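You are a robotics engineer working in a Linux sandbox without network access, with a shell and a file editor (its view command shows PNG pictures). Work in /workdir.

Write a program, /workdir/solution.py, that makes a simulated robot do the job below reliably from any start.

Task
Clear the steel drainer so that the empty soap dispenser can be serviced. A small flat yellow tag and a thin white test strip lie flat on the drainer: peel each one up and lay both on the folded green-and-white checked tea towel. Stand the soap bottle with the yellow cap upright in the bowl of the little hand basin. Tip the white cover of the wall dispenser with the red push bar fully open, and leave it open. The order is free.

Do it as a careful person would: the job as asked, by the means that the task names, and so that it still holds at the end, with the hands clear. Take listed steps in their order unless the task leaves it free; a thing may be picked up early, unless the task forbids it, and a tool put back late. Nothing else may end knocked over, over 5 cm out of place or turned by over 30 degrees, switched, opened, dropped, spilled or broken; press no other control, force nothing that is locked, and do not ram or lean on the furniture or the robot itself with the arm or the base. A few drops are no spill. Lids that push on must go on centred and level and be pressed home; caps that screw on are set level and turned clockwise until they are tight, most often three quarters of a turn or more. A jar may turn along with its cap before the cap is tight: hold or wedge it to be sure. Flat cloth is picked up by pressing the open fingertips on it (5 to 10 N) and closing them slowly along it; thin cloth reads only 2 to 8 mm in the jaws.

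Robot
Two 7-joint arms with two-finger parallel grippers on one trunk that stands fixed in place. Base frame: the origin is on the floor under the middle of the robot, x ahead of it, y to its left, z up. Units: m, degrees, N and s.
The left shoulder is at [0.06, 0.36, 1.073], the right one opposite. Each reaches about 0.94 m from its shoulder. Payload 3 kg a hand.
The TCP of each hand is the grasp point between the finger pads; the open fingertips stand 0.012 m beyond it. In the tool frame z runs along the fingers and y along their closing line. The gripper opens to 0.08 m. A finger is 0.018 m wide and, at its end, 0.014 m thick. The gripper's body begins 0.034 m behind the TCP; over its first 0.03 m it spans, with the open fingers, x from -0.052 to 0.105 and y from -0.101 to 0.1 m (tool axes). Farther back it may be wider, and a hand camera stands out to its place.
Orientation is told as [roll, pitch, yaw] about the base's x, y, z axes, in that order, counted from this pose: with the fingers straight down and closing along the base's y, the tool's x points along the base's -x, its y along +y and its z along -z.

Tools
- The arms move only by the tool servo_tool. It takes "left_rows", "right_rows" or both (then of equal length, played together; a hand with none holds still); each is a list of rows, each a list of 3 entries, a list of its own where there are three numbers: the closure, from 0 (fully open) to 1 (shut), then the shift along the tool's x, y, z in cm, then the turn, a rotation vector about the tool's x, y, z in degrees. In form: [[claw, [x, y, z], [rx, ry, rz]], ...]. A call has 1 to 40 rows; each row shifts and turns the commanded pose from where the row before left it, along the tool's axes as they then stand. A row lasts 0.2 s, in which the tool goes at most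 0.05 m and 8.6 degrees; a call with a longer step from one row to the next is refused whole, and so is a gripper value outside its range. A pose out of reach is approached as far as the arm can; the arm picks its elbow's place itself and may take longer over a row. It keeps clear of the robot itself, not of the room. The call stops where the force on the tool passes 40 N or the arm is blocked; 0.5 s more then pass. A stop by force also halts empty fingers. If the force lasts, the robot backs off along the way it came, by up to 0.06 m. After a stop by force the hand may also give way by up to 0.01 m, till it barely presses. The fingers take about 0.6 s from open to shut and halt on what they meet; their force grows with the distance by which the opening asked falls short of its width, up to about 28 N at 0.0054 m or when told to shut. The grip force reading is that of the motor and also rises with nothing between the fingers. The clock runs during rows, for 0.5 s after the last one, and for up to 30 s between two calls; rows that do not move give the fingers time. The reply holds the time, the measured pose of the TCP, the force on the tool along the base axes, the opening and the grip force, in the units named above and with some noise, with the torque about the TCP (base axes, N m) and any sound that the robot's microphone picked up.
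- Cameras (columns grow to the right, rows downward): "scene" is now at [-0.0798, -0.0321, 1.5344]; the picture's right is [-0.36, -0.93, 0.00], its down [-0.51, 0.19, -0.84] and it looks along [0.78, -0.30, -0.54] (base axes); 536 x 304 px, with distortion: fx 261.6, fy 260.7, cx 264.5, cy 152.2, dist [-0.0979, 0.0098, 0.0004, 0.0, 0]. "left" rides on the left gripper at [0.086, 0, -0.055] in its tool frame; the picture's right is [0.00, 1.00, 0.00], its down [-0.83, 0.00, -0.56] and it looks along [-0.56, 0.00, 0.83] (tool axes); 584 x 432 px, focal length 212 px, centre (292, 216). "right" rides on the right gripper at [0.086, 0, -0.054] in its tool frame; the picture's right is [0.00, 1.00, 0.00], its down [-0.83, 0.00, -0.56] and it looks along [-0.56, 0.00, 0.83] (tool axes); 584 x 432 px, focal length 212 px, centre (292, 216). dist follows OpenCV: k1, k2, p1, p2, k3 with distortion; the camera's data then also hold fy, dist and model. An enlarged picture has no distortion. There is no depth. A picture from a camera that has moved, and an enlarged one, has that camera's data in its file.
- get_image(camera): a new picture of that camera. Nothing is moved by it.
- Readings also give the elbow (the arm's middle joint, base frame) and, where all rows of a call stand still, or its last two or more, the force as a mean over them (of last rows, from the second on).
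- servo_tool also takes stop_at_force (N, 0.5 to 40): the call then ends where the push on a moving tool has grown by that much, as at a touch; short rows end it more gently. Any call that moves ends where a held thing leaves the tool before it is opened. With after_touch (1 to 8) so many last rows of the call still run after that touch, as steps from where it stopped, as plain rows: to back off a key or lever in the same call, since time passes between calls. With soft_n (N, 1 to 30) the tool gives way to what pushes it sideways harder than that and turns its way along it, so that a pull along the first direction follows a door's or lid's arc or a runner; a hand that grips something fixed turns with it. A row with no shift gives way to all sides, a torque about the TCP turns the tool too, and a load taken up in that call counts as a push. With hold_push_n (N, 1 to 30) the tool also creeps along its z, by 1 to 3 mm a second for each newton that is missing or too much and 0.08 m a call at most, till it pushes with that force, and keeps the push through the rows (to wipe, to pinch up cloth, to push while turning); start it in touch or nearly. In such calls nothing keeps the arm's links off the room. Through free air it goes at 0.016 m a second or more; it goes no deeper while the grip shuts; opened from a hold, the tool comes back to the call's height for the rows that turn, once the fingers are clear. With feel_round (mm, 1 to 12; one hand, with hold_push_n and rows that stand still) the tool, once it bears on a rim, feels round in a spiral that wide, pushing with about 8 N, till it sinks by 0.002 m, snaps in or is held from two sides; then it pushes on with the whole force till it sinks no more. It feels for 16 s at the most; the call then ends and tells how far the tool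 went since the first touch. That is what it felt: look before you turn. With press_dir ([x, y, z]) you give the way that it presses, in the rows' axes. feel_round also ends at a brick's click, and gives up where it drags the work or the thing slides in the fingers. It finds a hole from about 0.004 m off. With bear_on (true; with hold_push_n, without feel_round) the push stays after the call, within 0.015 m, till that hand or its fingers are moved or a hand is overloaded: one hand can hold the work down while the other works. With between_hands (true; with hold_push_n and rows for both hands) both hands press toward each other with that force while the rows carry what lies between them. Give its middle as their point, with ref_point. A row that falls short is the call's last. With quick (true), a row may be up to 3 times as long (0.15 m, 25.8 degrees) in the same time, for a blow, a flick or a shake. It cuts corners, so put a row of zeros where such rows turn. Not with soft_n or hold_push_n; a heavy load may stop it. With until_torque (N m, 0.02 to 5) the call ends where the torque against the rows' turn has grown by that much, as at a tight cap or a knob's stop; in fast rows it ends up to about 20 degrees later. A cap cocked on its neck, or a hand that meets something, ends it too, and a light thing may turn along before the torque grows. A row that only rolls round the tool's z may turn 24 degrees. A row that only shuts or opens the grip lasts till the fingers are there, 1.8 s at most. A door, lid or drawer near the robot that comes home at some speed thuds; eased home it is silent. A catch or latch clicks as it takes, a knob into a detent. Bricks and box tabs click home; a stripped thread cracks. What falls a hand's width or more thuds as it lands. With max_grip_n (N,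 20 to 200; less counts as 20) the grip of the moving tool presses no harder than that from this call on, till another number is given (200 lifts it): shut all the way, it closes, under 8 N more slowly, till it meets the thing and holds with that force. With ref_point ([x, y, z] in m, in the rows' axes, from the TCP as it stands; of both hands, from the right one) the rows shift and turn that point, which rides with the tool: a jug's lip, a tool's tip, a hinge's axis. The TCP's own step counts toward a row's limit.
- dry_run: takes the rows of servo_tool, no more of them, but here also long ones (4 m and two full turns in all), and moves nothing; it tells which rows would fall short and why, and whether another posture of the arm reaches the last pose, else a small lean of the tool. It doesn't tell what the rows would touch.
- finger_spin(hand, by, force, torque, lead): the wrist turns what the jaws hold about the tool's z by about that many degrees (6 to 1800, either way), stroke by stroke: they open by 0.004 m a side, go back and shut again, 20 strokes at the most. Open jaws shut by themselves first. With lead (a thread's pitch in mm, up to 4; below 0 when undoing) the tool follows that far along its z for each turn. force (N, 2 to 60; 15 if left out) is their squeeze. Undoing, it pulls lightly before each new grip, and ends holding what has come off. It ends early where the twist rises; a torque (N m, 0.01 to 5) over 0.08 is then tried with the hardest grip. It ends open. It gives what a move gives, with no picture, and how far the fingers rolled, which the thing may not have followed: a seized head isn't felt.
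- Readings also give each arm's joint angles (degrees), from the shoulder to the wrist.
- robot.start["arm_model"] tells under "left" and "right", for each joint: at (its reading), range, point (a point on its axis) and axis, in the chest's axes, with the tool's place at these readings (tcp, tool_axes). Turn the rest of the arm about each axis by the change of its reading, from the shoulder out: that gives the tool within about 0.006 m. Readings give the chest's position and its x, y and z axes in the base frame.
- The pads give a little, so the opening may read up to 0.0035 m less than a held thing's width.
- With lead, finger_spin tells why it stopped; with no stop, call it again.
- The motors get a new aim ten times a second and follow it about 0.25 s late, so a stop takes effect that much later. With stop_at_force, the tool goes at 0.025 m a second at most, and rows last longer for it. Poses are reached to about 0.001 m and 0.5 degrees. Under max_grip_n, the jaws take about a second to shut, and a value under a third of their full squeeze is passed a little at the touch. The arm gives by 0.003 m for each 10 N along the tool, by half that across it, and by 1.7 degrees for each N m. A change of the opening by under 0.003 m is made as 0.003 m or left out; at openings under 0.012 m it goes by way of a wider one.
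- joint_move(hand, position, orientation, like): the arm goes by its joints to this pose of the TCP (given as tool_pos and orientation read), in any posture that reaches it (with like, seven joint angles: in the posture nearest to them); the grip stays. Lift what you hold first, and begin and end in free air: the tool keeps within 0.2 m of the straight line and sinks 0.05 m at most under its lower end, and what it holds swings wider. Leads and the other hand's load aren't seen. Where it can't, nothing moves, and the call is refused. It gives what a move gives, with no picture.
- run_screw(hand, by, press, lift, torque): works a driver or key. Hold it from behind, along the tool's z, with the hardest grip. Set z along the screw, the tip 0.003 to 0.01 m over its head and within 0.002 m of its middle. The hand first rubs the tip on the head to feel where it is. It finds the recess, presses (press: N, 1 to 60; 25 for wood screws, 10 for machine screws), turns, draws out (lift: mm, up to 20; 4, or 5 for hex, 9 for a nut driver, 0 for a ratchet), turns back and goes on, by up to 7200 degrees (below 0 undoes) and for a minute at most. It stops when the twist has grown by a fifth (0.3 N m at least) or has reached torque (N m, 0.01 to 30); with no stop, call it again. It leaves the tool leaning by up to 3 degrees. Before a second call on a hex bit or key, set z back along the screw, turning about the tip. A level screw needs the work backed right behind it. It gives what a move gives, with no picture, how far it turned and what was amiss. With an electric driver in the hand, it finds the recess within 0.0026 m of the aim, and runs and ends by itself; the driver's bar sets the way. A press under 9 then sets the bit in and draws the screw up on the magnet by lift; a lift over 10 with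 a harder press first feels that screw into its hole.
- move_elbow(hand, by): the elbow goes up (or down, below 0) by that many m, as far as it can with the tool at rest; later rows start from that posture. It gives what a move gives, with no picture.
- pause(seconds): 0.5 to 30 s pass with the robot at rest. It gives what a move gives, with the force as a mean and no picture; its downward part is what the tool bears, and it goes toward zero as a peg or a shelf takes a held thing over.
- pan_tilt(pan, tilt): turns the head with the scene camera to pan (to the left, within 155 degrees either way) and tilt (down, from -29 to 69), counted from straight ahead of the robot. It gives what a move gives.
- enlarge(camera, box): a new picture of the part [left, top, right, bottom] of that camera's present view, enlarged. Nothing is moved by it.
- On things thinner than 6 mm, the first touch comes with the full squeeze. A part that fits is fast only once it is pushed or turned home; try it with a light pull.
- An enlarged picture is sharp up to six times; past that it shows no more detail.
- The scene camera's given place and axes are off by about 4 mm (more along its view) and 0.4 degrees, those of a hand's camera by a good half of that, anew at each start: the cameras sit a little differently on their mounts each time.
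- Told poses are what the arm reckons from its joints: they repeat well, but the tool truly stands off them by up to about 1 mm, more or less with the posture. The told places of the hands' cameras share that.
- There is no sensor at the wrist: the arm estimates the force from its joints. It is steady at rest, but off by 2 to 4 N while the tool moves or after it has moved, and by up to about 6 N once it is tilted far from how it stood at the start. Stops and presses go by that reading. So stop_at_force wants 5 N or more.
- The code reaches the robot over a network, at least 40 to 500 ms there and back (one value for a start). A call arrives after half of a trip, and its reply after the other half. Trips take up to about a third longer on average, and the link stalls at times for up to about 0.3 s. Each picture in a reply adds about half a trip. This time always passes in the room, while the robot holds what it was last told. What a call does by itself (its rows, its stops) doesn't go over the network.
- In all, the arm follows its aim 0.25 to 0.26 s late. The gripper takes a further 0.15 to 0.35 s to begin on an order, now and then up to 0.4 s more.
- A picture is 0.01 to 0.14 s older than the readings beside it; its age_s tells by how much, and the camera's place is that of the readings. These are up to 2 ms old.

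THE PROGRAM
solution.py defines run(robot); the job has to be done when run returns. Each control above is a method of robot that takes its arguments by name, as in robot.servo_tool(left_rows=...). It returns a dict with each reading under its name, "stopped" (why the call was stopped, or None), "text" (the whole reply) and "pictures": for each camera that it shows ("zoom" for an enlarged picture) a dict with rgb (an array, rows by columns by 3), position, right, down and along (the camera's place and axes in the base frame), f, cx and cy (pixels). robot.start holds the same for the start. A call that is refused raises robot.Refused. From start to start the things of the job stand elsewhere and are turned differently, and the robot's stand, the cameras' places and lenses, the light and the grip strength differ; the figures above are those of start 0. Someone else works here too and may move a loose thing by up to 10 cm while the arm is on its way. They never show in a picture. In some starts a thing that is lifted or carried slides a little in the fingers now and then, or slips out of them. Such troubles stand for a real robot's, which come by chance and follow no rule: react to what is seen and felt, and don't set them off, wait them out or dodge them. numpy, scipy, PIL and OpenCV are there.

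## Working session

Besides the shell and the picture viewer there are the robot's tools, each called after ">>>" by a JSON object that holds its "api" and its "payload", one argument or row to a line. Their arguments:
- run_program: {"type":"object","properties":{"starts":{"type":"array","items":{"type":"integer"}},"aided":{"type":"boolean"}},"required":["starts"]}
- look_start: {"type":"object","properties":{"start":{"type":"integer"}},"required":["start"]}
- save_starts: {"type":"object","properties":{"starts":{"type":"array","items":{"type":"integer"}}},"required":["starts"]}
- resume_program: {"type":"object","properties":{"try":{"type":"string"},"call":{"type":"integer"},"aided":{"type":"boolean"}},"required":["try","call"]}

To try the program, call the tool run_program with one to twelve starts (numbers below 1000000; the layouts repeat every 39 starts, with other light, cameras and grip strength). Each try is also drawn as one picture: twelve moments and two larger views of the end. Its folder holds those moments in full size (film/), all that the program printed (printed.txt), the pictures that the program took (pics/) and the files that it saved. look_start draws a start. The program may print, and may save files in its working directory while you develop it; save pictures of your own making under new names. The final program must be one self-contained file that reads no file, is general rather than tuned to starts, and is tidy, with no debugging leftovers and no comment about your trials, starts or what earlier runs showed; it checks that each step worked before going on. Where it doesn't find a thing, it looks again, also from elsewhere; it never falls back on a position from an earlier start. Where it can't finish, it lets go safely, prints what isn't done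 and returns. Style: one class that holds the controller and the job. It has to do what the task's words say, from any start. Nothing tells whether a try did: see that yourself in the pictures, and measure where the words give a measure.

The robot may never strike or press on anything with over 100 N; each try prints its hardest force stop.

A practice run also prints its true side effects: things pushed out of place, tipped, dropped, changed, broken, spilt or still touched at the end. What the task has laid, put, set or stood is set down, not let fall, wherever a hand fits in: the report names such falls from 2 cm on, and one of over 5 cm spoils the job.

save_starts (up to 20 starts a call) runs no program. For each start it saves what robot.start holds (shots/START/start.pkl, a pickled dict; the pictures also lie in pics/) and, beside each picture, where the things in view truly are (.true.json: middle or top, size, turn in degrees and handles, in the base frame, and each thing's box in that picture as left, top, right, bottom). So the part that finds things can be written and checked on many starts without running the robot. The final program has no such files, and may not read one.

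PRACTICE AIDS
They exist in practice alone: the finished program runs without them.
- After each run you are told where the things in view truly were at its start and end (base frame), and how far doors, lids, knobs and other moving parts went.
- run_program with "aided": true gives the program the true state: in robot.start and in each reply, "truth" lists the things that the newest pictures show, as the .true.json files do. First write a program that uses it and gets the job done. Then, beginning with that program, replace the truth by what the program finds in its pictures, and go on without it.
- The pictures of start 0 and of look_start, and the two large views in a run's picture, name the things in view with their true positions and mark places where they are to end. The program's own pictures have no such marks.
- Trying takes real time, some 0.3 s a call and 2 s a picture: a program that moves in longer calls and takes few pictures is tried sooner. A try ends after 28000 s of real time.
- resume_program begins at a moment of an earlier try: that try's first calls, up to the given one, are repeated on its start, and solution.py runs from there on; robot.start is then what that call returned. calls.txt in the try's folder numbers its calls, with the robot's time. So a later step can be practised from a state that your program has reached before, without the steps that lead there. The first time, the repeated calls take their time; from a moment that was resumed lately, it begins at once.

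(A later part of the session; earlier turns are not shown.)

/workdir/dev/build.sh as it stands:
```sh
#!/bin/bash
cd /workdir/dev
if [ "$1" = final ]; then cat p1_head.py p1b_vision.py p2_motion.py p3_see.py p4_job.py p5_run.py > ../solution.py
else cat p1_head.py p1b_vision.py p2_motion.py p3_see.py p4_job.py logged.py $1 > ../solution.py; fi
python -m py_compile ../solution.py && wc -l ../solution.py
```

```bash
cd /workdir/dev; ./build.sh final; cat ../solution.py | sed -n 1,470p
```

```text
1522 ../solution.py
"""Clears the drainer, stands the soap bottle in the hand basin and opens the soap dispenser.

All places are in a room frame that is fitted to the pictures: its origin is on the floor under
the hinge of the soap dispenser, x points into the wall, y to the left along it and z up.
"""
from collections import Counter, namedtuple
from itertools import product

import cv2
import numpy as np
from scipy.optimize import least_squares
from scipy.spatial.transform import Rotation

HANDS = ("left", "right")
UP = np.array([0.0, 0.0, 1.0])
FINGERS_DOWN = np.diag([-1.0, 1.0, -1.0])

# ---- the arm (the left one is the mirror image of the right one)
SHOULDER = np.array([0.06, -0.36, 1.073])
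UPPER_ARM = np.array([0.0825, 0.0, 0.316])
FOREARM = np.array([-0.0825, 0.0, 0.384])
WRIST_TO_TCP = np.array([-0.088, 0.0, 0.207])
Q_MIN = np.radians([-164, -99, -164, 6, -164, -33, -209])
Q_MAX = np.radians([164, 99, 164, 174, 164, 179, 119])
READY = (-15, -15, 0, 100, 0, 95, -30)      # a posture from which the work is near
SAG = 0.07                  # for each radian of a joint move, elbow and wrist may sink so much more than the tool
TIP = 0.012                 # the fingertips stand this far beyond the TCP
FINGER_HALF_WIDTH = 0.009
FINGER_THICKNESS = 0.014
FULL_GAP = 0.08
# what a hand's camera sees of its gripper, in the tool frame: a shut finger, the palm, the back of an open pad
FINGER = np.array([(x, y, z) for x in (-0.011, 0.011)
                   for y, z in ((0, 0.011), (0.015, 0.011), (0, -0.01), (0.008, -0.036), (0.034, -0.036))])
PALM = np.array(list(product((-0.05, 0.021), (-0.15, 0.15), (-0.034, -0.06))))
PAD_EDGE = np.array([(0.01, 0.0488, 0.011), (0.01, 0.0485, -0.006), (-0.008, 0.048, -0.006)])
# balls that cover the arm: link, x, y, z in the link's frame, radius; the fingers come last
BALLS = np.array([
    (1, 0, 0.06, 0, 0.075), (1, 0, -0.06, 0, 0.075), (1, 0, 0, 0.12, 0.062), (1, 0, 0, 0.18, 0.06),
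    (2, 0, 0, 0.23, 0.062), (2, 0.04, 0.03, 0.28, 0.06),
    (3, 0, 0.055, 0, 0.065), (3, 0, -0.055, 0, 0.065), (3, -0.045, -0.03, 0.05, 0.06),
    (3, -0.0825, 0, 0.1, 0.06), (4, 0, 0, -0.22, 0.06), (4, 0, 0.04, -0.175, 0.055),
    (4, 0, 0.075, -0.13, 0.04), (4, 0, 0.085, -0.085, 0.04), (4, 0, 0.085, -0.045, 0.04),
    (4, 0, 0.07, 0, 0.06), (5, 0, 0, 0, 0.055), (5, -0.045, 0, 0, 0.055),
    (5, -0.088, 0, -0.025, 0.055), (5, -0.088, 0, 0.02, 0.052), (6, 0, 0, -0.13, 0.05),
    *[(6, 0, y, -0.122, 0.03) for y in (-0.05, 0.05)],
    *[(6, 0, y, -0.105, 0.025) for y in (-0.08, 0.08)],
    *[(6, 0, y, -0.086, 0.03) for y in (-0.075, -0.038, 0, 0.038, 0.075)],
    *[(6, 0, y, -0.055, 0.023) for y in (-0.082, -0.055, -0.027, 0, 0.027, 0.055, 0.082)],
    (6, -0.036, 0, -0.085, 0.024), (6, 0.05, 0, -0.085, 0.012), (6, 0.086, 0, -0.058, 0.024),
    *[(6, 0, y, -0.008, 0.022) for y in (-0.045, 0, 0.045)]])
FINGER_BALLS = 3
SHOULDER_BALLS = 2
UPPER_ARM_BALLS = 6
FIRST_WRIST_BALL = 15
# balls that cover the head and its mast, in the base frame
MAST = np.array([(-0.12, 0, z, 0.04) for z in np.arange(0.8, 1.5, 0.07)] + [(-0.11, 0, 1.55, 0.12)])

# ---- the fixed furniture, as boxes: x from, x to, y from, y to, z from, z to
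DRAINER_Z = 0.912
FURNITURE = {
    "wall": (0.012, 0.5, -2, 3, 0, 3),
    "sink unit": (-0.69, 0.1, 0.158, 2.5, 0, DRAINER_Z),
    "front rim": (-0.69, -0.673, 0.158, 2.5, 0.8, 0.924),
    "side rim": (-0.69, 0.1, 0.158, 0.178, 0.8, 0.924),
    "sink tap": (-0.3, 0.1, 1.1, 1.35, 0.9, 1.3),
    "basin": (-0.295, 0.1, -0.275, 0.148, 0.5, 0.914),
    "basin tap": (-0.1, 0.1, 0.05, 0.135, 0.9, 1.045),
    "spout": (-0.155, -0.07, 0.0, 0.08, 0.99, 1.055),
    "sanitiser bottle": (-0.072, 0.1, -0.195, -0.095, 0.9, 1.07),
    "soap dispenser": (-0.107, 0.1, -0.065, 0.065, 1.152, 1.42),
    "sanitiser dispenser": (-0.107, 0.1, -0.243, -0.113, 1.152, 1.42),
    "plaster box": (-0.09, 0.1, 0.135, 0.23, 1.275, 1.515),
    "wall cupboard": (-0.37, 0.1, 0.235, 2.5, 1.5, 2.5),
    "paper dispenser": (-0.25, 0.1, -0.16, 0.11, 1.6, 2.1),
    "first aid box": (-0.2, 0.1, -1.0, -0.4, 1.55, 2.1),
    "cabinet": (-0.468, 0.1, -1.5, -0.273, 0, 1.243),
    "cabinet handles": (-0.51, -0.4, -1.0, -0.5, 0, 1.14),
}
OVER_DRAINER = (-0.67, -0.02, 0.16, 0.8, 0.9, 1.06)     # where the bottle may stand
OPEN_COVER = (-0.275, 0.1, -0.065, 0.065, 1.152, 1.53)
DRAINER = (-0.673, -0.012, 0.178, 0.8)      # inside its rims: x from, x to, y from, y to
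BASIN = (-0.26, -0.093, -0.25, 0.09)
BASIN_FLOOR = np.array([-0.169, -0.079, 0.78])
BASIN_APPROACH = ((-0.25, 0.235), (-0.235, -0.04))      # straight across the drainer's rim and past the spout
HINGE = np.array([0.0, 0.0, 1.398])
BAR_EDGE = np.array([-0.088, 0.0, 1.153])   # the red bar's lower back edge, by which the cover is lifted
BAR = np.array([(x, side * y, z) for side in (-1, 1) for x, y, z in (       # the red bar's corners
    (-0.0985, 0.047, 1.203), (-0.09, 0.0466, 1.2034), (-0.092, 0.048, 1.171), (-0.106, 0.047, 1.168),
    (-0.091, 0.027, 1.1556), (-0.11, 0.0275, 1.154))])
TO_BLUE_BAR = np.array([0.0, -0.178, 0.0])
FULLY_OPEN = np.radians(85)

# ---- the loose things: length, width, height
FALLEN = "fallen bottle"
SIZES = {"towel": (0.152, 0.152, 0.017), "bottle": (0.081, 0.055, 0.144), FALLEN: (0.144, 0.081, 0.055),
         "tag": (0.07, 0.04, 0.002), "strip": (0.16, 0.01, 0.004)}
CAP_WIDTH, CAP_HEIGHT = 0.028, 0.017
# the bottle's cross sections: how far from its middle, width, thickness, radius of the corners
BODY = ((-0.072, 0.077, 0.051, 0.01), (0.035, 0.081, 0.055, 0.01), (0.056, 0.028, 0.028, 0.014))
CAP = ((0.057, 0.027, 0.027, 0.0135), (0.072, 0.027, 0.027, 0.0135))
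STRIP_PAD = 0.022           # the length of its orange end
CHECK = 0.034               # from one green stripe of the towel to the next; there are five each way
FLAT = ("tag", "strip")
OVERHANG = {"tag": -0.004, "strip": 0.012}      # the most that each is meant to stand out over the towel
# how each is sought: the height and thickness of what is seen of it (of the bottle, its cap), the turn
# after which it looks the same, the steps of the search in turn and in place, and the least score
Look = namedtuple("Look", "height thickness period swing step sure")
LOOKS = {"towel": Look(0.008, 0, 90, 5, 0.003, 0.47), "bottle": Look(0.1355, CAP_HEIGHT, 1, 1, 0.002, 0.81),
         FALLEN: Look(0.0265, 0, 360, 6, 0.0025, 0.72),
         "tag": Look(0.001, 0.002, 180, 10, 0.0025, 0.6), "strip": Look(0.002, 0.004, 360, 4, 0.002, 0.71)}
# for patches of each colour: the weights of red, green and blue, the least shade, and the share of a patch's
# size under which a part of it is too thin to belong to it (the steel mirrors the edge of a tilted tag)
PATCHES = {"red": ((1, -1, 0), 0.4, 0), "blue": ((-1, 0, 1), 0.4, 0), "yellow": ((0.5, 0.5, -1), 0.7, 0.12)}
HIDDEN = 0.4                # what a clue counts for where it is out of sight
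GLARE = 205                 # nothing white stands out from steel that is as bright as this
TOWEL_Z = DRAINER_Z + SIZES["towel"][2]
CARRY = 0.035               # how high things are carried
SLIDE = 0.05                # how far a flat thing is drawn from where it cannot be pinched
LEANS = np.radians([0, -15, 15, -28, -40, -52])
STEPS = {"bottle": "stand the soap bottle in the basin", "tag": "lay the tag on the towel",
         "strip": "lay the test strip on the towel", "cover": "tip the dispenser's cover open"}
CAMERA = np.array([0.086, 0, -0.055])       # in the tool frame
CAMERA_LEAN = np.radians(34)
TRIES = 8                   # for each step

# a shade that is stronger, by about the contrast, at the inner points of a thing than at the outer ones;
# reverse tells how much the opposite contrast counts
Clue = namedtuple("Clue", "shade contrast reverse weight inner outer")
Thing = namedtuple("Thing", "at yaw")       # the middle of its underside, the way of its long side


class Trouble(Exception):
    """A step did not go as planned."""


def unit(v):
    v = np.asarray(v, float)
    return v / np.linalg.norm(v, axis=-1, keepdims=True)


def turn(axis, angle):
    """Rotation matrices about the x (0), y (1) or z (2) axis."""
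    i, j = (axis + 1) % 3, (axis + 2) % 3
    R = np.zeros(np.shape(angle) + (3, 3))
    R[..., axis, axis] = 1
    R[..., i, i] = R[..., j, j] = np.cos(angle)
    R[..., j, i] = np.sin(angle)
    R[..., i, j] = -R[..., j, i]
    return R


def heading(angle):
    return np.stack([np.cos(angle), np.sin(angle), 0.0 * angle], -1)


def wrap(angle, period=2 * np.pi):
    return (angle + period / 2) % period - period / 2


def downward(yaw, lean=0.0):
    """Tool axes with level closing line; the fingers lean towards yaw, away from the camera."""
    return turn(2, yaw) @ turn(1, -lean) @ FINGERS_DOWN


def between(start, end, count):
    """So many poses from start (left out) to end, on the straight way."""
    (p0, R0), (p1, R1) = start, end
    share = np.arange(1, count + 1)[:, None] / count
    swing = Rotation.from_matrix(R0.T @ R1).as_rotvec()
    return p0 + share * (p1 - p0), R0 @ Rotation.from_rotvec(share * swing).as_matrix()


def steps(start, end, length, angle):
    """The number of steps of at most this length and angle from one pose to another."""
    swing = np.arccos(np.clip((np.trace(start[1].T @ end[1]) - 1) / 2, -1, 1))
    return max(1, int(np.ceil(max(np.linalg.norm(end[0] - start[0]) / length, swing / angle))))


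def tips_below(lean):
    """How far the lowest edge of leaning fingers is under the TCP."""
    return TIP * np.cos(lean) + FINGER_HALF_WIDTH * abs(np.sin(lean))


def lean_cost(lean):
    """Upright fingers grip best; the greatest lean is only for the edge of the reach."""
    return abs(lean) + 3 * (lean == LEANS[-1])


def raised(pose, height, back=0.0):
    """The pose moved up, and back along the fingers."""
    return pose[0] + height * UP - back * pose[1][:, 2], pose[1]


def carried(pose, start, end):
    """The pose moved along with a thing that goes from start to end."""
    R = turn(2, end.yaw - start.yaw)
    return end.at + R @ (pose[0] - start.at), R @ pose[1]


def outline(thing, length, width):
    """Points round a level rectangle; thing.at may hold many places."""
    edge = [(u, v, 0) for u in np.linspace(-1, 1, 9) for v in (-1, 0, 1) if abs(u) == 1 or v]
    return thing.at[..., None, :] + (np.array(edge) * [length / 2, width / 2, 0]) @ turn(2, thing.yaw).T


def outside(points, thing, length, width):
    """How far points are outside a level rectangle; below zero they are inside."""
    over = np.abs((points - thing.at) @ turn(2, thing.yaw))[..., :2] - [length / 2, width / 2]
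    return np.linalg.norm(np.maximum(over, 0), axis=-1) + np.minimum(over.max(-1), 0)


def tiles(count):
    """The middles of so many by so many equal parts of the drainer."""
    x, y = (np.linspace(low, high, 2 * count + 1)[1::2] for low, high in (DRAINER[:2], DRAINER[2:]))
    return np.array(list(product(x, y, [DRAINER_Z])))


def towel_high(thing):
    """Whether a flat thing lies at the height of the towel's top."""
    return thing.at[2] > TOWEL_Z - 0.005


def fingerprints(thing, gap):
    """Points round the two fingertips that stand on either side of a thing."""
    aside = (gap + FINGER_THICKNESS) / 2 * heading(thing.yaw + np.pi / 2)
    return np.concatenate([outline(Thing(thing.at + side * aside, thing.yaw), 2 * FINGER_HALF_WIDTH, FINGER_THICKNESS)
                           for side in (-1, 1)], -2)


# ---------------------------------------------------------------------- finding things in pictures

def project(view, points):
    local = (points - view["position"]) @ view["axes"]
    return view["f"] * local[..., :2] / np.maximum(local[..., 2:], 1e-3) + [view["cx"], view["cy"]]


def sights(view, pixels):
    """The lines of sight through pixels."""
    flat = (np.asarray(pixels, float) - [view["cx"], view["cy"]]) / view["f"]
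    return unit(np.concatenate([flat, np.ones_like(flat[..., :1])], -1) @ view["axes"].T)


def shades(rgb):
    """Measures of colour whose contrasts depend on neither the exposure nor the colour cast."""
    r, g, b = np.log(np.moveaxis(rgb, -1, 0) + np.float32(10))
    return {"yellow": (r + g) / 2 - b, "green": g - r, "white": b, "red": r - g - abs(g - b), "blue": b - r}


def edge(shade, contrast, weight, start, end, count, margin, reverse=0.0):
    """A clue across a straight edge that has the thing to its left."""
    points = np.linspace(start, end, 2 * count + 1)[1::2]
    out = margin * unit([end[1] - start[1], start[0] - end[0]])
    return Clue(shade, contrast, reverse, weight, points - out, points + out)


def silhouette(sections, eye, count, margin):
    """Points inside and outside a lying solid's outline, as the eye sees it at the level of its axis."""
    ways = heading(np.radians(np.arange(15, 360, 30)))[:, :2]
    solid = np.array([(x, *(radius * way + np.sign(way) * (np.array(size) / 2 - radius)))
                      for x, *size, radius in sections for way in ways])
    flat = eye[:2] + (solid - eye)[:, :2] * eye[2] / (eye[2] - solid[:, 2:])
    hull = cv2.convexHull(np.float32(flat))[:, 0]
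    hull = np.vstack([hull, hull[:1]])
    along = np.append(0, np.cumsum(np.linalg.norm(np.diff(hull, axis=0), axis=1)))
    marks = np.array([np.interp(np.linspace(0, along[-1], count + 1), along, side) for side in hull.T]).T
    points, out = (marks[1:] + marks[:-1]) / 2, margin * unit(np.diff(marks, axis=0))[:, ::-1] * [1, -1]
    return points - out, points + out


def clues(name, margin, eye):
    """What a thing looks like from above, probed so far to either side of its edges."""
    if name == FALLEN:
        cap, body = silhouette(CAP, eye, 12, margin), silhouette(BODY, eye, 48, margin)
        return [Clue("yellow", 0.35, 0, 0.4, *cap),
                *[Clue("white", 0.15, 1, 0.05, *part) for part in zip(*(np.split(side, 12) for side in body))]]
    if name == "bottle":
        rim = heading(np.radians(np.arange(24) * 15 - 37.5))[:, :2].reshape(4, 6, 2)
        return [Clue("yellow", 0.35, 0, 0.25, arc * (CAP_WIDTH / 2 - margin), arc * (CAP_WIDTH / 2 + margin))
                for arc in rim]
    if name == "towel":
        spots, cells = (np.array(list(product(np.arange(-last, last + 1), repeat=2))) * CHECK for last in (2, 1.5))
        ways = CHECK / 2 * np.array([(1, 0), (0, 1), (-1, 0), (0, -1)])
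        return ([Clue("green", 0.1, 0, 0.375, spots, spots + np.where(spots > 0, -way, way)) for way in ways[:2]]
                + [Clue("white", 0.09, 0, 0.0625, cells, cells + way) for way in ways])
    x, y = np.array(SIZES[name][:2]) / 2
    if name == "tag":
        corners = [(x, -y), (x, y), (-x, y), (-x, -y), (x, -y)]
        return [edge("yellow", 0.45, 0.25, a, b, 5, margin) for a, b in zip(corners, corners[1:])]
    pad, half = x - STRIP_PAD, -STRIP_PAD / 2
    tip = [(pad, -y), (x, -y), (x, y), (pad, y), (pad, -y)]
    shaft = [(pad, y), (half, y), (-x, y), (-x, -y), (half, -y), (pad, -y)]
    return ([edge("yellow", 0.2, 0.1, a, b, 2, margin) for a, b in zip(tip, tip[1:])]
            + [edge("white", 0.1, 0.12, a, b, count, margin, 0.7)
               for a, b, count in zip(shaft, shaft[1:], (6, 6, 2, 6, 6))])


def match(view, name, around, radius, yaws, step):
    """How well a thing fits the picture at the places of a level grid: scores, best yaws, places."""
    height, thickness = LOOKS[name].height, LOOKS[name].thickness
    count, border = int(radius / step), int((SIZES[name][0] * 0.6 + SIZES[name][1] * 0.2 + 0.02) / step)
    ticks = np.arange(-count - border, count + border + 1) * step
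    grid = np.stack(np.broadcast_arrays(ticks[:, None], ticks, height), -1) + around
    sight = around + height * UP - view["position"]
    rgb = cv2.GaussianBlur(view["rgb"], (0, 0), 0.3 + 0.4 * step * view["f"] / np.linalg.norm(sight))
    pixels = project(view, grid).astype(np.float32)
    top = cv2.remap(rgb.astype(np.float32), pixels, None, cv2.INTER_LINEAR)
    maps = shades(top)
    maps["green"] = cv2.dilate(maps["green"], np.ones((3, 3)))              # the towel's check is wavy,
    maps["green"][(maps["yellow"] > 0.9) | (top[..., 0] > 240)] = np.nan    # and the tag or glare may hide it
    for values in maps.values():
        values[cv2.remap(view["free"], pixels, None, cv2.INTER_NEAREST) == 0] = np.nan
    ground = dict(maps, white=np.where(top[..., 2] > GLARE, np.nan, maps["white"]))
    skew = thickness / 2 * sight[:2] / sight[2]

    def window(values, offset):
        i, j = border + np.clip(np.round(offset / step).astype(int), -border, border)
        return values[i:i + 2 * count + 1, j:j + 2 * count + 1]

    scores = np.zeros((len(yaws), 2 * count + 1, 2 * count + 1), np.float32)
    for score, yaw in zip(scores, yaws):
        R = turn(2, yaw)[:2, :2]
        for clue in clues(name, 1.6 * step, -sight @ turn(2, yaw)):
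            total, hidden = np.float32(0), np.float32(0)
            for inner, outer in zip(clue.inner @ R.T, clue.outer @ R.T):
                grown = skew * np.sign((outer - inner) @ skew)
                rise = window(maps[clue.shade], inner + grown) - window(ground[clue.shade], outer + grown)
                seen = np.tanh(rise / clue.contrast)
                total, hidden = total + np.where(np.isnan(seen), 0, seen), hidden + np.isnan(seen)
            total = np.maximum(total, -clue.reverse * total) + HIDDEN * hidden
            score += clue.weight * np.log(np.maximum(total / len(clue.inner), 0.05))
    return np.exp(scores.max(0)), yaws[scores.argmax(0)], window(grid, np.zeros(2)) - height * UP


def candidates(view, name, around, radius):
    """The likeliest places of a thing near a point, each with its score, best first."""
    look = LOOKS[name]
    score, yaw, at = match(view, name, around, radius, np.radians(np.arange(0, look.period, look.swing)), look.step)
    peaks = np.argwhere(score == cv2.dilate(score, np.ones((11, 11))))
    peaks = peaks[np.argsort(-score[tuple(peaks.T)])[:8]]
    return [(score[i, j], Thing(at[i, j], yaw[i, j])) for i, j in peaks]


def sharpen(view, name, thing):
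    """The exact place of a thing that was roughly found."""
    look = LOOKS[name]
    yaws = thing.yaw + np.radians(look.swing) * np.linspace(-1, 1, 11)
    score, yaw, at = match(view, name, thing.at, 2.5 * look.step, yaws, look.step / 3)
    best = np.unravel_index(score.argmax(), score.shape)
    return Thing(at[best], yaw[best])


def mount_error(view, pose):
    """Where a hand's camera truly is, against its told place, by the edges of its open fingers' pads."""
    edges = np.concatenate([np.linspace(a, b, 11)[2:-2] for a, b in zip(PAD_EDGE, PAD_EDGE[1:])])
    bright = cv2.GaussianBlur(shades(view["rgb"])["white"], (0, 0), 0.8)
    best = np.zeros(3)
    for reach in (0.012, 0.0015):
        offsets = best + np.array(list(product(np.linspace(-reach, reach, 21), repeat=3)))
        score = 0
        for side in (-1, 1):
            points = pose[0] + (edges * [1, side, 1] - offsets[:, None]) @ pose[1].T
            pixels = project(view, points).astype(np.float32)
            finger, pad = (cv2.remap(bright, pixels + np.float32([aside, 0]), None, cv2.INTER_LINEAR)
                           for aside in (2 * side, -2 * side))
            score += np.tanh((finger - pad) / 0.6).mean(-1) / 2
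        best = offsets[score.argmax()]
    return best, score.max()


def patches(view, colour):
    """The outlines of the patches of a colour in a picture, largest first."""
    rgb = cv2.GaussianBlur(view["rgb"].astype(np.float32), (0, 0), 0.7)
    weights, least, thin = PATCHES[colour]
    excess = rgb @ np.float32(weights)
    _, labels, stats, _ = cv2.connectedComponentsWithStats(np.uint8(shades(rgb)[colour] > least))
    found = []
    for k in 1 + np.argsort(-stats[1:, cv2.CC_STAT_AREA])[:6]:
        if stats[k, cv2.CC_STAT_AREA] > 40:
            near = cv2.dilate(np.uint8(labels == k), np.ones((5, 5))) > 0
            inside = np.uint8(near & (excess > np.percentile(excess[labels == k], 30) / 2))
            reach = int(thin / 2 * np.sqrt(inside.sum()))
            inside &= cv2.dilate(cv2.erode(inside, None, iterations=reach), None, iterations=2 * reach)
            contours = cv2.findContours(inside, cv2.RETR_EXTERNAL, cv2.CHAIN_APPROX_SIMPLE)[0]
            found += [contour[:, 0].astype(float) for contour in sorted(contours, key=cv2.contourArea)[-1:]]
    return found


def misfit(view, corners, patch):
    """By how many pixels the silhouette of a solid stands out over a patch, all round."""
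    ways = heading(np.radians(np.arange(0, 360, 15)))[:, :2].T
    return (project(view, corners) @ ways).max(0) - (patch @ ways).max(0) - 0.3


def matching(view, colour, corners):
    """The patch of this colour, if there is one, that has the size of a solid and lies about where it does."""
    size = np.ptp(project(view, corners), axis=0).max()
    misses = [(misfit(view, corners, patch) / size, patch) for patch in patches(view, colour)]
    return [patch for miss, patch in misses
            if np.abs(miss).max() < 0.5 and np.abs(miss + np.roll(miss, len(miss) // 2)).max() < 0.2][:1]


def displacement(view, solids):
    """How far coloured solids (colour and corners) stand off their places in a picture, or None."""
    seen = [(corners, patch) for colour, corners in solids for patch in matching(view, colour, corners)]
    if not seen:
        return None

    def misses(shift):
        return np.concatenate([shift[2:] / 0.003] + [misfit(view, corners + shift, patch) for corners, patch in seen])

    return least_squares(misses, np.zeros(3), x_scale=0.001, loss="soft_l1").x


def tilted_tag(view, patch, towel):
    """Where a tag is that shows as a patch, if it may rise towards the towel; and by what share it misfits."""
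    sight, level = sights(view, (patch.min(0) + patch.max(0)) / 2), (DRAINER_Z + TOWEL_Z) / 2
    middle = view["position"] + sight * (level - view["position"][2]) / sight[2]
    face = outline(Thing(SIZES["tag"][2] * UP, 0.0), *SIZES["tag"][:2])

    def misses(pose):
        corners = pose[:3] + face @ (Rotation.from_rotvec([*pose[4:], 0]).as_matrix() @ turn(2, pose[3])).T
        return np.append(misfit(view, corners, patch) / np.ptp(patch, axis=0).max(), 2 * (pose[2] - level))

    tilt = 0.3 * np.cross(unit(towel.at - middle), UP)[:2]
    best = min((least_squares(misses, [*middle, yaw, *tilt], x_scale=[0.03] * 3 + [1] * 3, max_nfev=30)
                for yaw in np.radians([0, 60, 120])), key=lambda fit: fit.cost)
    return Thing(np.append(best.x[:2], DRAINER_Z), best.x[3]), np.sqrt(np.mean(best.fun ** 2))


def red_bar(angle):
    """The red bar's corners when the cover is so far open."""
    return HINGE + (BAR - HINGE) @ turn(1, angle).T


def bar_pair(view):
    """Where the red and the blue push bar are, if both are in the picture: the room's origin and yaw."""
    def place(patch):
        sight = sights(view, (patch.min(0) + patch.max(0)) / 2)
        return view["position"] + sight * (BAR[:, 2].mean() - view["position"][2]) / sight[2]

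    best, least = None, 0.08
    for red, blue in product(patches(view, "red"), patches(view, "blue")):
        apart = place(red) - place(blue)
        yaw = np.arctan2(-apart[0], apart[1])
        origin = (place(red) - turn(2, yaw) @ BAR.mean(0)) * [1, 1, 0]
        miss = max(np.abs(misfit(view, origin + bar @ turn(2, yaw).T, patch)).mean() / np.ptp(patch, axis=0).max()
                   for bar, patch in ((BAR, red), (BAR + TO_BLUE_BAR, blue)))
        if miss < least:
            best, least = (origin, yaw), miss
    return best


def squareness(view):
    """The small turn (a rotation vector) from the frame's axes to the straight edges in a picture."""
    lines = cv2.createLineSegmentDetector().detect(cv2.cvtColor(view["rgb"], cv2.COLOR_RGB2GRAY))[0].reshape(-1, 2, 2)
    lengths = np.linalg.norm(lines[:, 0] - lines[:, 1], axis=-1)
    ends, lengths = sights(view, lines[lengths > 12]), lengths[lengths > 12]
    normals, slack = unit(np.cross(ends[:, 0], ends[:, 1])), 0.003 + 0.4 / lengths

    def misses(swing):
        return np.abs(normals @ Rotation.from_rotvec(swing).as_matrix()).min(-1) / slack

    start = min((yaw * UP for yaw in np.linspace(-0.2, 0.2, 81)), key=lambda swing: np.log1p(misses(swing) ** 2).sum())
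    return least_squares(lambda swing: np.append(misses(swing), swing[:2] / 0.007), start,
                         loss="cauchy", x_scale=0.01).x


class Job:
    """Sees, plans and moves; each step is checked, and tried again if it went wrong."""
```

```bash
cd /workdir/dev; cat ../solution.py | sed -n 470,1065p
```

```text
    def __init__(self, robot):
        self.robot = robot
        self.state = robot.start
        self.random = np.random.default_rng(0)
        self.gap = {hand: FULL_GAP for hand in HANDS}
        self.boxes = dict(FURNITURE, bottle=OVER_DRAINER)
        self.rest = {hand: self.joints(hand) for hand in HANDS}
        self.busy = set(HANDS)      # the arms that are not at rest
        self.eye = robot.start["pictures"]["scene"]["position"]
        self.bars_axes = None       # the head's axes when it faces the dispensers
        self.mounts = {camera: np.zeros(3) for camera in ("scene", *HANDS)}     # how far off the cameras sit
        self.things = {}
        self.vouched = set()        # the things whose places a hand's camera has seen
        self.glimpses = {}          # for things that were not made out, the score and place of the best sighting
        self.tries = Counter()      # how often each step has been begun
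        self.cover = 0.0            # how far the cover is open
        self.cramped = set()        # flat things that the fingers did not get down beside
        self.begun, self.spoilt = None, []      # the pose from which the last step began; those of failed ones
        self.origin, self.axes = np.zeros(3), np.eye(3)     # the room frame in the base frame

    # ------------------------------------------------------------------ readings

    def call(self, control, **arguments):
        reply = getattr(self.robot, control)(**arguments)
        if "left_tool_pos" in reply:
            self.state = reply
        return reply

    def in_room(self, point):
        return (np.asarray(point) - self.origin) @ self.axes

    def joints(self, hand):
        return np.radians(self.state[hand + "_joint angles"])

    def pose(self, hand):
        R = Rotation.from_euler("xyz", self.state[hand + "_orientation"], degrees=True).as_matrix()
        return self.in_room(self.state[hand + "_tool_pos"]), self.axes.T @ R @ FINGERS_DOWN

    def opening(self, hand):
        return self.state[hand + "_finger_gap"]

    # ------------------------------------------------------------------ kinematics

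    @staticmethod
    def side(hand):
        return -1 if hand == "left" else 1

    def shoulder(self, hand):
        return self.in_room(SHOULDER * [1, self.side(hand), 1])

    def links(self, hand, q):
        """Origins and axes of the seven links; the last one's are the tool's."""
        R, axes = self.axes.T, []
        for i in range(7):
            R = R @ (turn(1, q[..., i]) if i % 2 else turn(2, self.side(hand) * q[..., i]))
            axes.append(R)
        shoulder = np.broadcast_to(self.shoulder(hand), R.shape[:-1])
        elbow = shoulder + axes[2] @ UPPER_ARM
        wrist = elbow + axes[3] @ FOREARM
        tcp = wrist + axes[5] @ WRIST_TO_TCP
        return np.stack([shoulder] * 3 + [elbow, wrist, wrist, tcp], -2), np.stack(axes, -3)

    def postures(self, hand, pose, count=16):
        """Up to so many sets of joint angles that put the tool at this pose."""
        side = self.side(hand)
        q7 = np.arange(Q_MIN[6], Q_MAX[6], np.radians(1.5))
        R6 = pose[1] @ turn(2, -side * q7)
        reach = pose[0] - R6 @ WRIST_TO_TCP - self.shoulder(hand)
        a, b = np.linalg.norm(UPPER_ARM), np.linalg.norm(FOREARM)
        straight = np.arctan2(UPPER_ARM[0], UPPER_ARM[2]) - np.arctan2(FOREARM[0], FOREARM[2])
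        with np.errstate(invalid="ignore"):
            q4 = straight + np.arccos(((reach ** 2).sum(-1) - a * a - b * b) / (2 * a * b))
            from4, from6 = turn(1, -q4) @ UPPER_ARM + FOREARM, np.einsum("nij,ni->nj", R6, reach)
            twist = np.arcsin(-from6[:, 1] / from4[:, 0])
        found = []
        for q5 in (twist, wrap(np.pi - twist)):
            q6 = np.arctan2(from4[:, 0] * np.cos(q5), from4[:, 2]) - np.arctan2(from6[:, 0], from6[:, 2])
            q6 = wrap(q6 - np.pi / 2) + np.pi / 2
            R3 = self.axes @ R6 @ turn(1, -q6) @ turn(2, -q5) @ turn(1, -q4)
            for s in (1, -1):
                q1 = np.arctan2(s * R3[:, 1, 2], s * R3[:, 0, 2])
                q2 = s * np.arccos(np.clip(R3[:, 2, 2], -1, 1))
                q3 = np.arctan2(s * R3[:, 2, 1], -s * R3[:, 2, 0])
                found.append(np.stack([side * q1, q2, side * q3, q4, side * q5, q6, q7], -1))
        q = np.concatenate(found)
        q = q[self.play(q) > np.radians(8)]
        if len(q) > count:
            along = np.cumsum(np.minimum(np.linalg.norm(np.diff(q, axis=0, prepend=q[:1]), axis=1), 0.5))
            q = q[np.unique(np.searchsorted(along, np.linspace(0, along[-1], count)))]
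        return q

    @staticmethod
    def play(q):
        """How far the joints are from their ends, and the elbow from being straight."""
        ends = np.minimum(q - Q_MIN, Q_MAX - q).min(-1)
        return np.minimum(ends, q[..., 3] - np.radians(34))

    def follow(self, hand, q, p, R):
        """The joint angles that the servo goes to from q for a nearby pose, and by what it misses."""
        for _ in range(3):
            origins, axes = self.links(hand, q)
            spin = np.stack([axes[:, i, :, 1] if i % 2 else self.side(hand) * axes[:, i, :, 2]
                             for i in range(7)], 1)
            J = np.concatenate([np.cross(spin, origins[:, 6:] - origins), 0.3 * spin], -1)
            miss = np.concatenate([p - origins[:, 6], 0.15 * np.cross(axes[:, 6], R, axis=1).sum(-1)], -1)
            soft = np.radians(25)
            relief = 0.15 * (np.maximum(Q_MIN + soft - q, 0) - np.maximum(q - Q_MAX + soft, 0))
            rest = miss - np.einsum("nji,nj->ni", J, relief)
            gain = np.linalg.solve(J.transpose(0, 2, 1) @ J + 2e-5 * np.eye(6), rest[..., None])
            q = q + np.clip(relief + (J @ gain)[..., 0], -0.3, 0.3)
        return q, np.linalg.norm(miss, axis=-1)

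    def balls(self, hand, q):
        """The middles of the balls that cover the arm."""
        origins, axes = self.links(hand, q)
        link = BALLS[:, 0].astype(int)
        offsets = BALLS[:, 1:4] * [1, self.side(hand), 1]
        return origins[..., link, :] + (axes[..., link, :, :] @ offsets[..., None])[..., 0]

    def clearance(self, hand, q, at_work=False, ignore=()):
        """The least distance of the arm from the furniture and the rest of the robot.

        At work the fingers are meant to touch things, and the other arm stands at rest.
        """
        count = len(BALLS) - (FINGER_BALLS if at_work else 0)
        centres, radii = self.balls(hand, q)[:, :count].astype(np.float32), BALLS[:count, 4]
        least = np.full(len(q), np.inf)
        for name, box in self.boxes.items():
            if name not in ignore:
                low, high = np.float32(box[0::2]), np.float32(box[1::2])
                out = centres - np.clip(centres, low, high)
                gaps = np.sqrt(np.einsum("nbi,nbi->nb", out, out)) - radii
                least = np.minimum(least, gaps[:, SHOULDER_BALLS:].min(-1))

        def apart(points, sizes, others, other_sizes):
            squares = ((points ** 2).sum(-1)[..., None] + (others ** 2).sum(-1)[..., None, :]
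                       - 2 * points @ np.swapaxes(others, -1, -2))
            return (np.sqrt(np.abs(squares)) - sizes[:, None] - other_sizes).min((-1, -2))

        other = HANDS[hand == "left"]
        other_q = self.rest[other] if at_work else self.joints(other)
        body = np.vstack([self.balls(other, other_q), self.in_room(MAST[:, :3]),
                          self.shoulder(other) - 0.17 * UP])
        body_radii = np.concatenate([BALLS[:, 4], MAST[:, 3], [0.08]])
        mount = centres[:, :SHOULDER_BALLS].mean(1, keepdims=True) - 0.15 * UP
        own = np.concatenate([centres[:, :UPPER_ARM_BALLS], mount], 1)
        own_radii = np.append(radii[:UPPER_ARM_BALLS], 0.075)
        wrist = slice(FIRST_WRIST_BALL, None)
        return np.minimum.reduce([least, apart(centres, radii, body, body_radii) - 0.03,
                                  apart(centres[:, wrist], radii[wrist], own, own_radii)])

    # ------------------------------------------------------------------ planning

    def rehearse(self, hand, q, ways, ignore=()):
        """Least clearance and joint play of the arm along ways (lists of poses), one from each q."""
        distinct = {id(way): way for way in ways}
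        index = np.array([list(distinct).index(id(way)) for way in ways])
        room, play = self.clearance(hand, q, True, ignore), self.play(q)
        q = q.copy()
        for leg in range(1, len(ways[0])):
            count = max(steps(way[leg - 1], way[leg], 0.035, 0.2) for way in distinct.values())
            poses = [between(way[leg - 1], way[leg], count) for way in distinct.values()]
            p, R = (np.array([pose[k] for pose in poses]) for k in (0, 1))
            for i in range(count):
                alive = np.flatnonzero((room > 0) & (play > 0))
                if not len(alive):
                    return room, play
                q[alive], miss = self.follow(hand, q[alive], p[index[alive], i], R[index[alive], i])
                room[alive] = np.minimum(room[alive], self.clearance(hand, q[alive], True, ignore))
                play[alive] = np.minimum(play[alive], np.where(miss < 0.001, self.play(q[alive]), -1))
        return room, play

    def choose(self, options, ignore=(), from_here=False):
        """The best of the options (dicts with hand, way and cost) and the posture to begin it in."""
        best, best_cost = None, np.inf
        for option, pose in product(options, self.spoilt):
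            option["cost"] += steps(option["way"][0], pose, 0.06, 0.2) == 1
        options = sorted(options, key=lambda option: option["cost"])
        options = [option for option in options if self.within_reach(option["hand"], option["way"])]
        for first in range(0, len(options), 24):
            if options[first]["cost"] > best_cost - 0.15:
                break
            for hand in HANDS:
                pairs = [(option, q) for option in options[first:first + 24] if option["hand"] == hand
                         for q in ([self.joints(hand)] if from_here else self.postures(hand, option["way"][0]))]
                if not pairs:
                    continue
                q = np.array([pair[1] for pair in pairs])
                room, play = self.rehearse(hand, q, [pair[0]["way"] for pair in pairs], ignore)
                cost = (np.array([pair[0]["cost"] for pair in pairs])
                        + 4 * np.clip(1 - room / 0.03, 0, 1) ** 2 + 0.5 * np.clip(1 - room / 0.08, 0, 1)
                        + 3 * np.clip(1 - play / np.radians(24), 0, 1) ** 2
                        + 2 * np.clip(-np.radians(35) - q[:, 1], 0, None)
                        + 0.08 * np.linalg.norm(q - self.joints(hand), axis=1))
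                cost[(room < 0.004) | (play < np.radians(5))] = np.inf
                k = np.argmin(cost)
                if cost[k] < best_cost:
                    best, best_cost = dict(pairs[k][0], q=q[k]), cost[k]
        return best

    def within_reach(self, hand, way):
        """A quick test that the arm is long enough for all poses of a way."""
        for p, R in way:
            flange = p - WRIST_TO_TCP[2] * R[:, 2] - self.shoulder(hand)
            along = flange @ R[:, 2]
            across = np.sqrt(max(flange @ flange - along ** 2, 0)) + WRIST_TO_TCP[0]
            if np.hypot(along, across) > 0.716:
                return False
        return True

    def route(self, hand, goal):
        """Postures that lead clear of everything from the present one to the goal."""
        start = self.joints(hand)
        ends = np.array([start, goal])
        end_room = self.clearance(hand, ends)

        def free(a, b):
            q = a + np.linspace(0, 1, 2 + int(np.abs(b - a).max() / 0.04))[:, None] * (b - a)
            near = end_room - 0.003 + 0.08 * np.linalg.norm(q[:, None] - ends, axis=-1)
            return (self.clearance(hand, q) >= np.minimum(near.min(-1), 0.045)).all()

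        def trace(tree, k):
            return [] if k is None else trace(tree, tree[k][1]) + [tree[k][0]]

        def extend(tree, target):
            k = int(np.argmin([np.linalg.norm(node[0] - target) for node in tree]))
            while True:
                distance = np.linalg.norm(target - tree[k][0])
                q = tree[k][0] + (target - tree[k][0]) * min(1, 0.6 / max(distance, 1e-9))
                if not free(tree[k][0], q):
                    return k, False
                tree.append((q, k))
                k = len(tree) - 1
                if distance <= 0.6:
                    return k, True

        trees, path = ([(start, None)], [(goal, None)]), [start, goal] if free(start, goal) else None
        for attempt in range(1500):
            if path:
                break
            grown, other = trees[attempt % 2], trees[1 - attempt % 2]
            target = start + self.random.random() * (goal - start) + self.random.normal(0, 0.3 + attempt / 300, 7)
            k, _ = extend(grown, np.clip(target, Q_MIN + [0.3, 1.0, 0.3, 0.7, 0.3, 0.3, 0.3], Q_MAX - 0.3))
            m, joined = extend(other, grown[k][0])
            if joined:
                path = trace(grown, k) + trace(other, m)[-2::-1]
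                path = path[::-1] if attempt % 2 else path
        if not path:
            raise Trouble(f"no free way for the {hand} arm")
        short, i = [start], 0
        while i < len(path) - 1:
            i = next((j for j in range(len(path) - 1, i + 1, -1) if free(path[i], path[j])), i + 1)
            short.append(path[i])
        return short

    # ------------------------------------------------------------------ moving

    def travel(self, hand, goal):
        """Goes by the joints to a posture, in legs so short that the arm keeps to the planned way."""
        for longest in np.radians([26, 18, 12, 12]):
            path, stops = self.route(hand, goal), []
            for a, b in zip(path, path[1:]):
                q = np.linspace(a, b, 200)
                elbow, wrist, tool = -np.diff(self.links(hand, q)[0][:, (3, 4, 6), 2], axis=0).T
                sag = np.maximum(elbow, wrist) - np.maximum(tool, 0)
                legs = np.cumsum(np.maximum(np.abs(q[1] - q[0]).max(), sag / SAG) / longest)
                stops += list(q[1:][np.searchsorted(legs, np.linspace(0, legs[-1], 2 + int(legs[-1]))[1:])])
            if all(self.leg(hand, q) for q in stops):
                return
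        raise Trouble(f"the {hand} arm does not reach the planned posture")

    def leg(self, hand, q):
        """One joint move; tells whether the arm came to the posture."""
        origins, axes = self.links(hand, q)
        R = self.axes @ axes[6] @ FINGERS_DOWN
        yaw = np.arctan2(R[1, 0], R[0, 0])
        R = turn(2, -yaw) @ R
        angles = np.degrees([np.arctan2(-R[1, 2], R[1, 1]), np.arctan2(-R[2, 0], R[0, 0]), yaw])
        try:
            reply = self.call("joint_move", hand=hand, position=(self.origin + self.axes @ origins[6]).tolist(),
< truncated lines 282-316 >
    def view(self, picture, camera, carrier):
        """A picture with its camera's true place, and the axes of what carries it, in the room frame."""
        axes = np.array([picture[axis] for axis in ("right", "down", "along")]).T
        return dict(picture, position=self.in_room(picture["position"]) + carrier @ self.mounts[camera],
                    axes=self.axes.T @ axes, carrier=carrier, free=np.ones(picture["rgb"].shape[:2], np.uint8))

    def snap(self, hand):
        """A picture of a hand's camera, with the gripper marked as in the way."""
        picture = self.call("get_image", camera=hand)["pictures"][hand]
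        p, R = self.pose(hand)
        view = self.view(picture, hand, R)
        finger = FINGER + [0, self.opening(hand) / 2, 0]
        for part in (finger, finger * [1, -1, 1], PALM):
            corners = np.clip(project(view, p + part @ R.T), -3000, 3000).astype(np.int32)
            cv2.fillConvexPoly(view["free"], cv2.convexHull(corners), 0)
        return view

    def head_view(self, pan, tilt, towards=None):
        """Turns the head and takes a picture, enlarged to the given lines of sight (in the base frame)."""
        scene, tilt = self.robot.start["pictures"]["scene"], np.clip(tilt, *np.radians([-29, 69]))
        self.call("pan_tilt", pan=float(np.degrees(pan)), tilt=float(np.degrees(tilt)))
        head, size = turn(2, pan) @ turn(1, tilt), scene["rgb"].shape[1::-1]
        box = [(0, 0), size]
        if towards is not None:
            ahead, left, up = (towards @ head).T
            flat = np.stack([-left, -up], -1) / ahead[:, None]
            flat *= 1 + scene.get("dist", [0])[0] * np.minimum((flat ** 2).sum(-1, keepdims=True), 1.5)
            pixels = scene["f"] * flat + [scene["cx"], scene["cy"]]
            box = np.clip([pixels.min(0) - 8, pixels.max(0) + 8], 0, size)
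        picture = self.call("enlarge", camera="scene", box=np.ravel(box).astype(int).tolist())["pictures"]["zoom"]
        self.eye = picture["position"]
        return self.view(picture, "scene", self.axes.T @ head)

    def gaze(self, points):
        """An enlarged picture of the points, with the head turned to them."""
        towards = unit((np.asarray(points) - self.in_room(self.eye)) @ self.axes.T)
        middle = unit(towards.mean(0))
        return self.head_view(np.arctan2(middle[1], middle[0]), -np.arcsin(middle[2]), towards)

    def blocked(self, hand, q, points):
        """Whether the arm, in each of these postures, stands between the head and each of the points."""
        eye = self.in_room(self.eye)
        centres = self.balls(hand, q) - eye
        along = np.clip(centres @ unit(points - eye).T, 0, None)
        beside = np.sqrt(np.abs((centres ** 2).sum(-1)[..., None] - along ** 2)) - BALLS[:, 4, None]
        return beside.min(-2) < 0.025

    # ------------------------------------------------------------------ the room and the cover

    def calibrate_hands(self):
        """Measures how each hand's camera sits on its mount."""
        for hand in HANDS:
            view = self.view(self.robot.start["pictures"][hand], hand, self.pose(hand)[1])
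            error, fit = mount_error(view, self.pose(hand))
            if fit > 0.6:
                self.mounts[hand] = error

    def find_room(self):
        """Fits the room frame to the dispensers' push bars and to the straight edges round them."""
        along = self.robot.start["pictures"]["scene"]["along"]
        for aside, tilt in product(np.radians([0, -45, 45, -90, 90]), np.radians([30, 10])):
            view = self.head_view(np.arctan2(along[1], along[0]) + aside, tilt)
            pair = bar_pair(view)
            if pair:
                break
        else:
            raise Trouble("the dispensers are nowhere to be seen")
        self.origin, yaw = pair
        self.axes = turn(2, yaw + squareness(dict(view, axes=turn(2, -yaw) @ view["axes"]))[2])
        view = self.gaze(list(product([-0.1], (-0.26, 0.08), (1.13, 1.23))))
        shift = displacement(view, [("red", BAR), ("blue", BAR + TO_BLUE_BAR)])
        self.bars_axes = view["carrier"]
        if shift is not None:
            self.origin = self.origin + self.axes[:, :2] @ shift[:2]
            self.mounts["scene"] = -shift[2] * UP @ self.bars_axes

    def check_room(self):
        """Has a hand look at the red bar, for the head's camera is not exact enough."""
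        options = []
        for hand, yaw, lean, distance in product(HANDS, np.radians([0, -20, 20, -40, 40]),
                                                 np.radians([25, 35, 45]), (0.24, 0.3)):
            R = downward(yaw, lean)
            camera = BAR.mean(0) - distance * downward(yaw, lean + CAMERA_LEAN)[:, 2]
            options.append(dict(hand=hand, way=[(camera - R @ CAMERA, R)], gap=FULL_GAP,
                                cost=abs(yaw) + lean + 5 * distance))
        self.refine_room(self.take_up(self.choose(options), "look at the dispenser"))

    def read_cover(self, view):
        """Takes the cover's opening from where a picture shows its bar, if it does."""
        angles = np.radians(np.arange(0, 95, 0.5))
        fits = [(np.abs(misfit(view, red_bar(angle), patch)).mean() / np.ptp(patch, axis=0).max(), angle)
                for patch in patches(view, "red") for angle in angles]
        miss, angle = min(fits, default=(1, 0))
        if miss < 0.12:
            self.cover = angle if angle > np.radians(4) else 0.0

    def refine_room(self, hand):
        """Shifts the room frame to where a hand's camera sees the red bar from close by."""
        view = self.snap(hand)
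        if "cover" in self.boxes:
            self.read_cover(view)
            return
        shift = displacement(view, [("red", BAR)])
        if shift is None:
            raise Trouble("the hand does not see the red bar")
        shift[2] = 0
        self.origin = self.origin + self.axes @ shift
        self.mounts["scene"] = self.mounts["scene"] + shift @ self.bars_axes

    # ------------------------------------------------------------------ the loose things

    def may_be(self, view, name, thing):
        """Whether the thing can rest where it seems to be."""
        pixel = project(view, thing.at + LOOKS[name].height * UP)
        x0, x1, y0, y1 = BASIN if thing.at[2] < DRAINER_Z - 0.05 else DRAINER
        if not ((0 < pixel).all() and (pixel < view["rgb"].shape[1::-1]).all()
                and x0 - 0.02 < thing.at[0] < x1 + 0.02 and y0 - 0.02 < thing.at[1] < y1 + 0.05):
            return False
        if name not in FLAT or "towel" not in self.things:
            return True
        sight = thing.at - view["position"]
        crossing = view["position"] + sight * (TOWEL_Z - view["position"][2]) / sight[2]
        return self.off_towel(crossing) * (1 if towel_high(thing) else -1) < 0.012      # at the edge it may lie aslant

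    def off_towel(self, points):
        """How far points are outside the towel's edge."""
        return outside(points, self.things["towel"], *SIZES["towel"][:2])

    def leans(self, name, thing):
        """Whether it is the tag, at the towel's edge and so far out that it may lean there."""
        return (name == "tag" and "towel" in self.things and self.off_towel(thing.at) > -0.005
                and self.off_towel(outline(thing, *SIZES[name][:2])).min() < 0.002)

    def tag_at_edge(self, view):
        """The score and the place of a tag that a picture shows at the towel's edge, in a list of one or none."""
        fits = [tilted_tag(view, patch, self.things["towel"]) for patch in patches(view, "yellow")]
        return [(1 - miss, thing) for thing, miss in fits if miss < 0.014 and self.leans("tag", thing)][:1]

    def sightings(self, view, name, around, radius):
        """The places near a point where a picture may show a thing, with their scores, best first."""
        levels, towel = [DRAINER_Z], self.things.get("towel")
        if name == "bottle":
            levels.append(BASIN_FLOOR[2])
        elif name in FLAT and towel and np.linalg.norm((towel.at - around)[:2]) < 1.5 * radius + 0.11:
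            levels.append(TOWEL_Z)
        found = [(score, thing) for level in levels
                 for score, thing in candidates(view, name, np.append(around[:2], level), radius)
                 if self.may_be(view, name, thing)]
        return sorted(found, key=lambda sighting: -sighting[0])

    def recognise(self, view, name, around, radius):
        """The score and the exact place of a thing near a point, or None; the known place is preferred."""
        known = self.things.get(name)

        def expected(thing):
            return known is not None and np.linalg.norm(thing.at - known.at) < 0.016

        def least(thing):
            if expected(thing):
                return max(LOOKS[name].sure - 0.15, HIDDEN + 0.05)
            return LOOKS[name].sure + 0.15 * towel_high(thing)      # the towel's check may deceive

        seen = self.sightings(view, name, around, radius)
        good = [(score, thing) for score, thing in seen if score > least(thing)]
        if name == "tag" and "towel" in self.things:
            good = self.tag_at_edge(view) or good
        if not good:
            if seen and seen[0][0] > self.glimpses.get(name, (HIDDEN + 0.1,))[0]:
                self.glimpses[name] = seen[0]
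            return None
        score, thing = max(good, key=lambda sighting: sighting[0] + 0.08 * expected(sighting[1]))
        if self.leans(name, thing):
            thing = Thing(np.append(thing.at[:2], DRAINER_Z), thing.yaw)
        else:
            thing = sharpen(view, name, thing)
        if known is not None:
            thing = Thing(thing.at, known.yaw + wrap(thing.yaw - known.yaw, np.radians(min(LOOKS[name].period, 180))))
        return score, thing

    def refind(self, view, name):
        """Finds a known thing again in a picture of a hand's camera, and what lies on it."""
        known = self.things[name]
        found = self.recognise(view, name, known.at, 0.13)
        self.vouched.discard(name)
        if found is None:
            del self.things[name]
            raise Trouble(f"the hand does not see the {name} where it was")
        riders = [flat for flat in FLAT if name == "towel" and self.on_towel(flat)]
        self.things[name] = thing = found[1]
        self.vouched.add(name)
        for flat in riders:
            at, yaw = self.things[flat]
            self.things[flat] = Thing(carried((at, np.eye(3)), known, thing)[0], yaw + thing.yaw - known.yaw)
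            found = self.recognise(view, flat, self.things[flat].at, 0.04)
            self.vouched.discard(flat)
            if found:
                self.things[flat] = found[1]
                self.vouched.add(flat)
        return thing

    def inspect(self, name, at):
        """Looks closely with the head for a thing at a place."""
        reach = SIZES[name][0] / 2 + 0.045
        view = self.gaze(outline(Thing(at + LOOKS[name].height * UP, 0.0), 2 * reach, 2 * reach))
        return self.recognise(view, name, at, 0.06)

    def scan(self, name, overview):
        """Looks closely at the likeliest places of a thing in a picture of the whole drainer."""
        hints = [hint for tile in tiles(3) for hint in self.sightings(overview, name, tile, 0.125)]
        places = []
        for score, thing in sorted(hints, key=lambda hint: -hint[0]):
            if score > 0.25 and len(places) < 4 and all(np.linalg.norm(thing.at - place) > 0.04 for place in places):
                places.append(thing.at)
        if name == "bottle":
            places += [BASIN_FLOOR + [0, y, 0] for y in (-0.05, 0.05)]
        best = None
        for place in places:
            found = self.inspect(name, place)
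            if found and (best is None or found[0] > best[0]):
                best = found
            if best and best[0] > min(LOOKS[name].sure + 0.2, 0.9):
                break
        return best

    def survey(self):
        """Looks with the head how everything stands; what it does not make out stays as a hand saw it."""
        overview = None
        self.things.pop(FALLEN, None)
        self.glimpses.clear()
        for name in ("towel", "bottle", *FLAT):
            known = self.things.get(name)
            found = known and self.inspect(name, known.at)
            if not found and not (known and name in self.vouched):
                self.things.pop(name, None)
                overview = overview or self.gaze(list(product(DRAINER[:2], DRAINER[2:], (DRAINER_Z, 1.06))))
                found = self.scan(name, overview)
            if found:
                self.things[name] = found[1]
        self.boxes.pop("bottle", None)
        if "bottle" in self.undone():
            self.boxes["bottle"] = OVER_DRAINER
        if "cover" in self.boxes:
            self.read_cover(self.gaze(np.vstack([red_bar(angle) for angle in np.radians([-5, 45, 95])])))

    def look_down(self, name, place):
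        """Looks for a thing with a hand's camera from over a place, each time from another side."""
        options = []
        for hand, yaw, lean in product(HANDS, np.radians(range(0, 360, 30)), np.radians([0, 20])):
            pose = raised((np.append(place[:2], DRAINER_Z) - 0.05 * heading(yaw), downward(yaw, lean)), 0, 0.24)
            options.append(dict(hand=hand, way=[pose], cost=lean + self.random.random() / 2, gap=FULL_GAP))
        plan = self.choose(options)
        if plan is None:
            return False
        view = self.snap(self.take_up(plan, f"look for the {name}"))
        for guise in (FALLEN, name) if name == "bottle" else (name,):
            found = [self.recognise(view, guise, place, 0.02)]
            if not any(found):
                found = [self.recognise(view, guise, place + [*way, 0], 0.11) for way in product((-0.1, 0.1), repeat=2)]
            if any(found):
                self.things.pop(name, None)
                self.things[guise] = max(filter(None, found), key=lambda sighting: sighting[0])[1]
                self.vouched.add(guise)
                return True
        return False

    def search(self, name):
        """Looks for a thing with a hand: where the head glimpsed it, where the head cannot see, then all over."""
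        if name in self.glimpses:
            self.things[name] = self.glimpses[name][1]      # a faint sighting will do if it agrees with this one
            if self.look_down(name, self.things[name].at):
                return
            del self.things[name]
        places = np.vstack([tiles(2), BASIN_FLOOR]) if name == "bottle" else tiles(2)
        in_sight = ~np.any([self.blocked(hand, self.joints(hand), places) for hand in HANDS], 0)
        if not any(self.look_down(name, place) for place in places[np.argsort(in_sight, kind="stable")]):
            raise Trouble(f"the {name} is nowhere to be seen")

    # ------------------------------------------------------------------ resting and taking up work

    def choose_rests(self):
```

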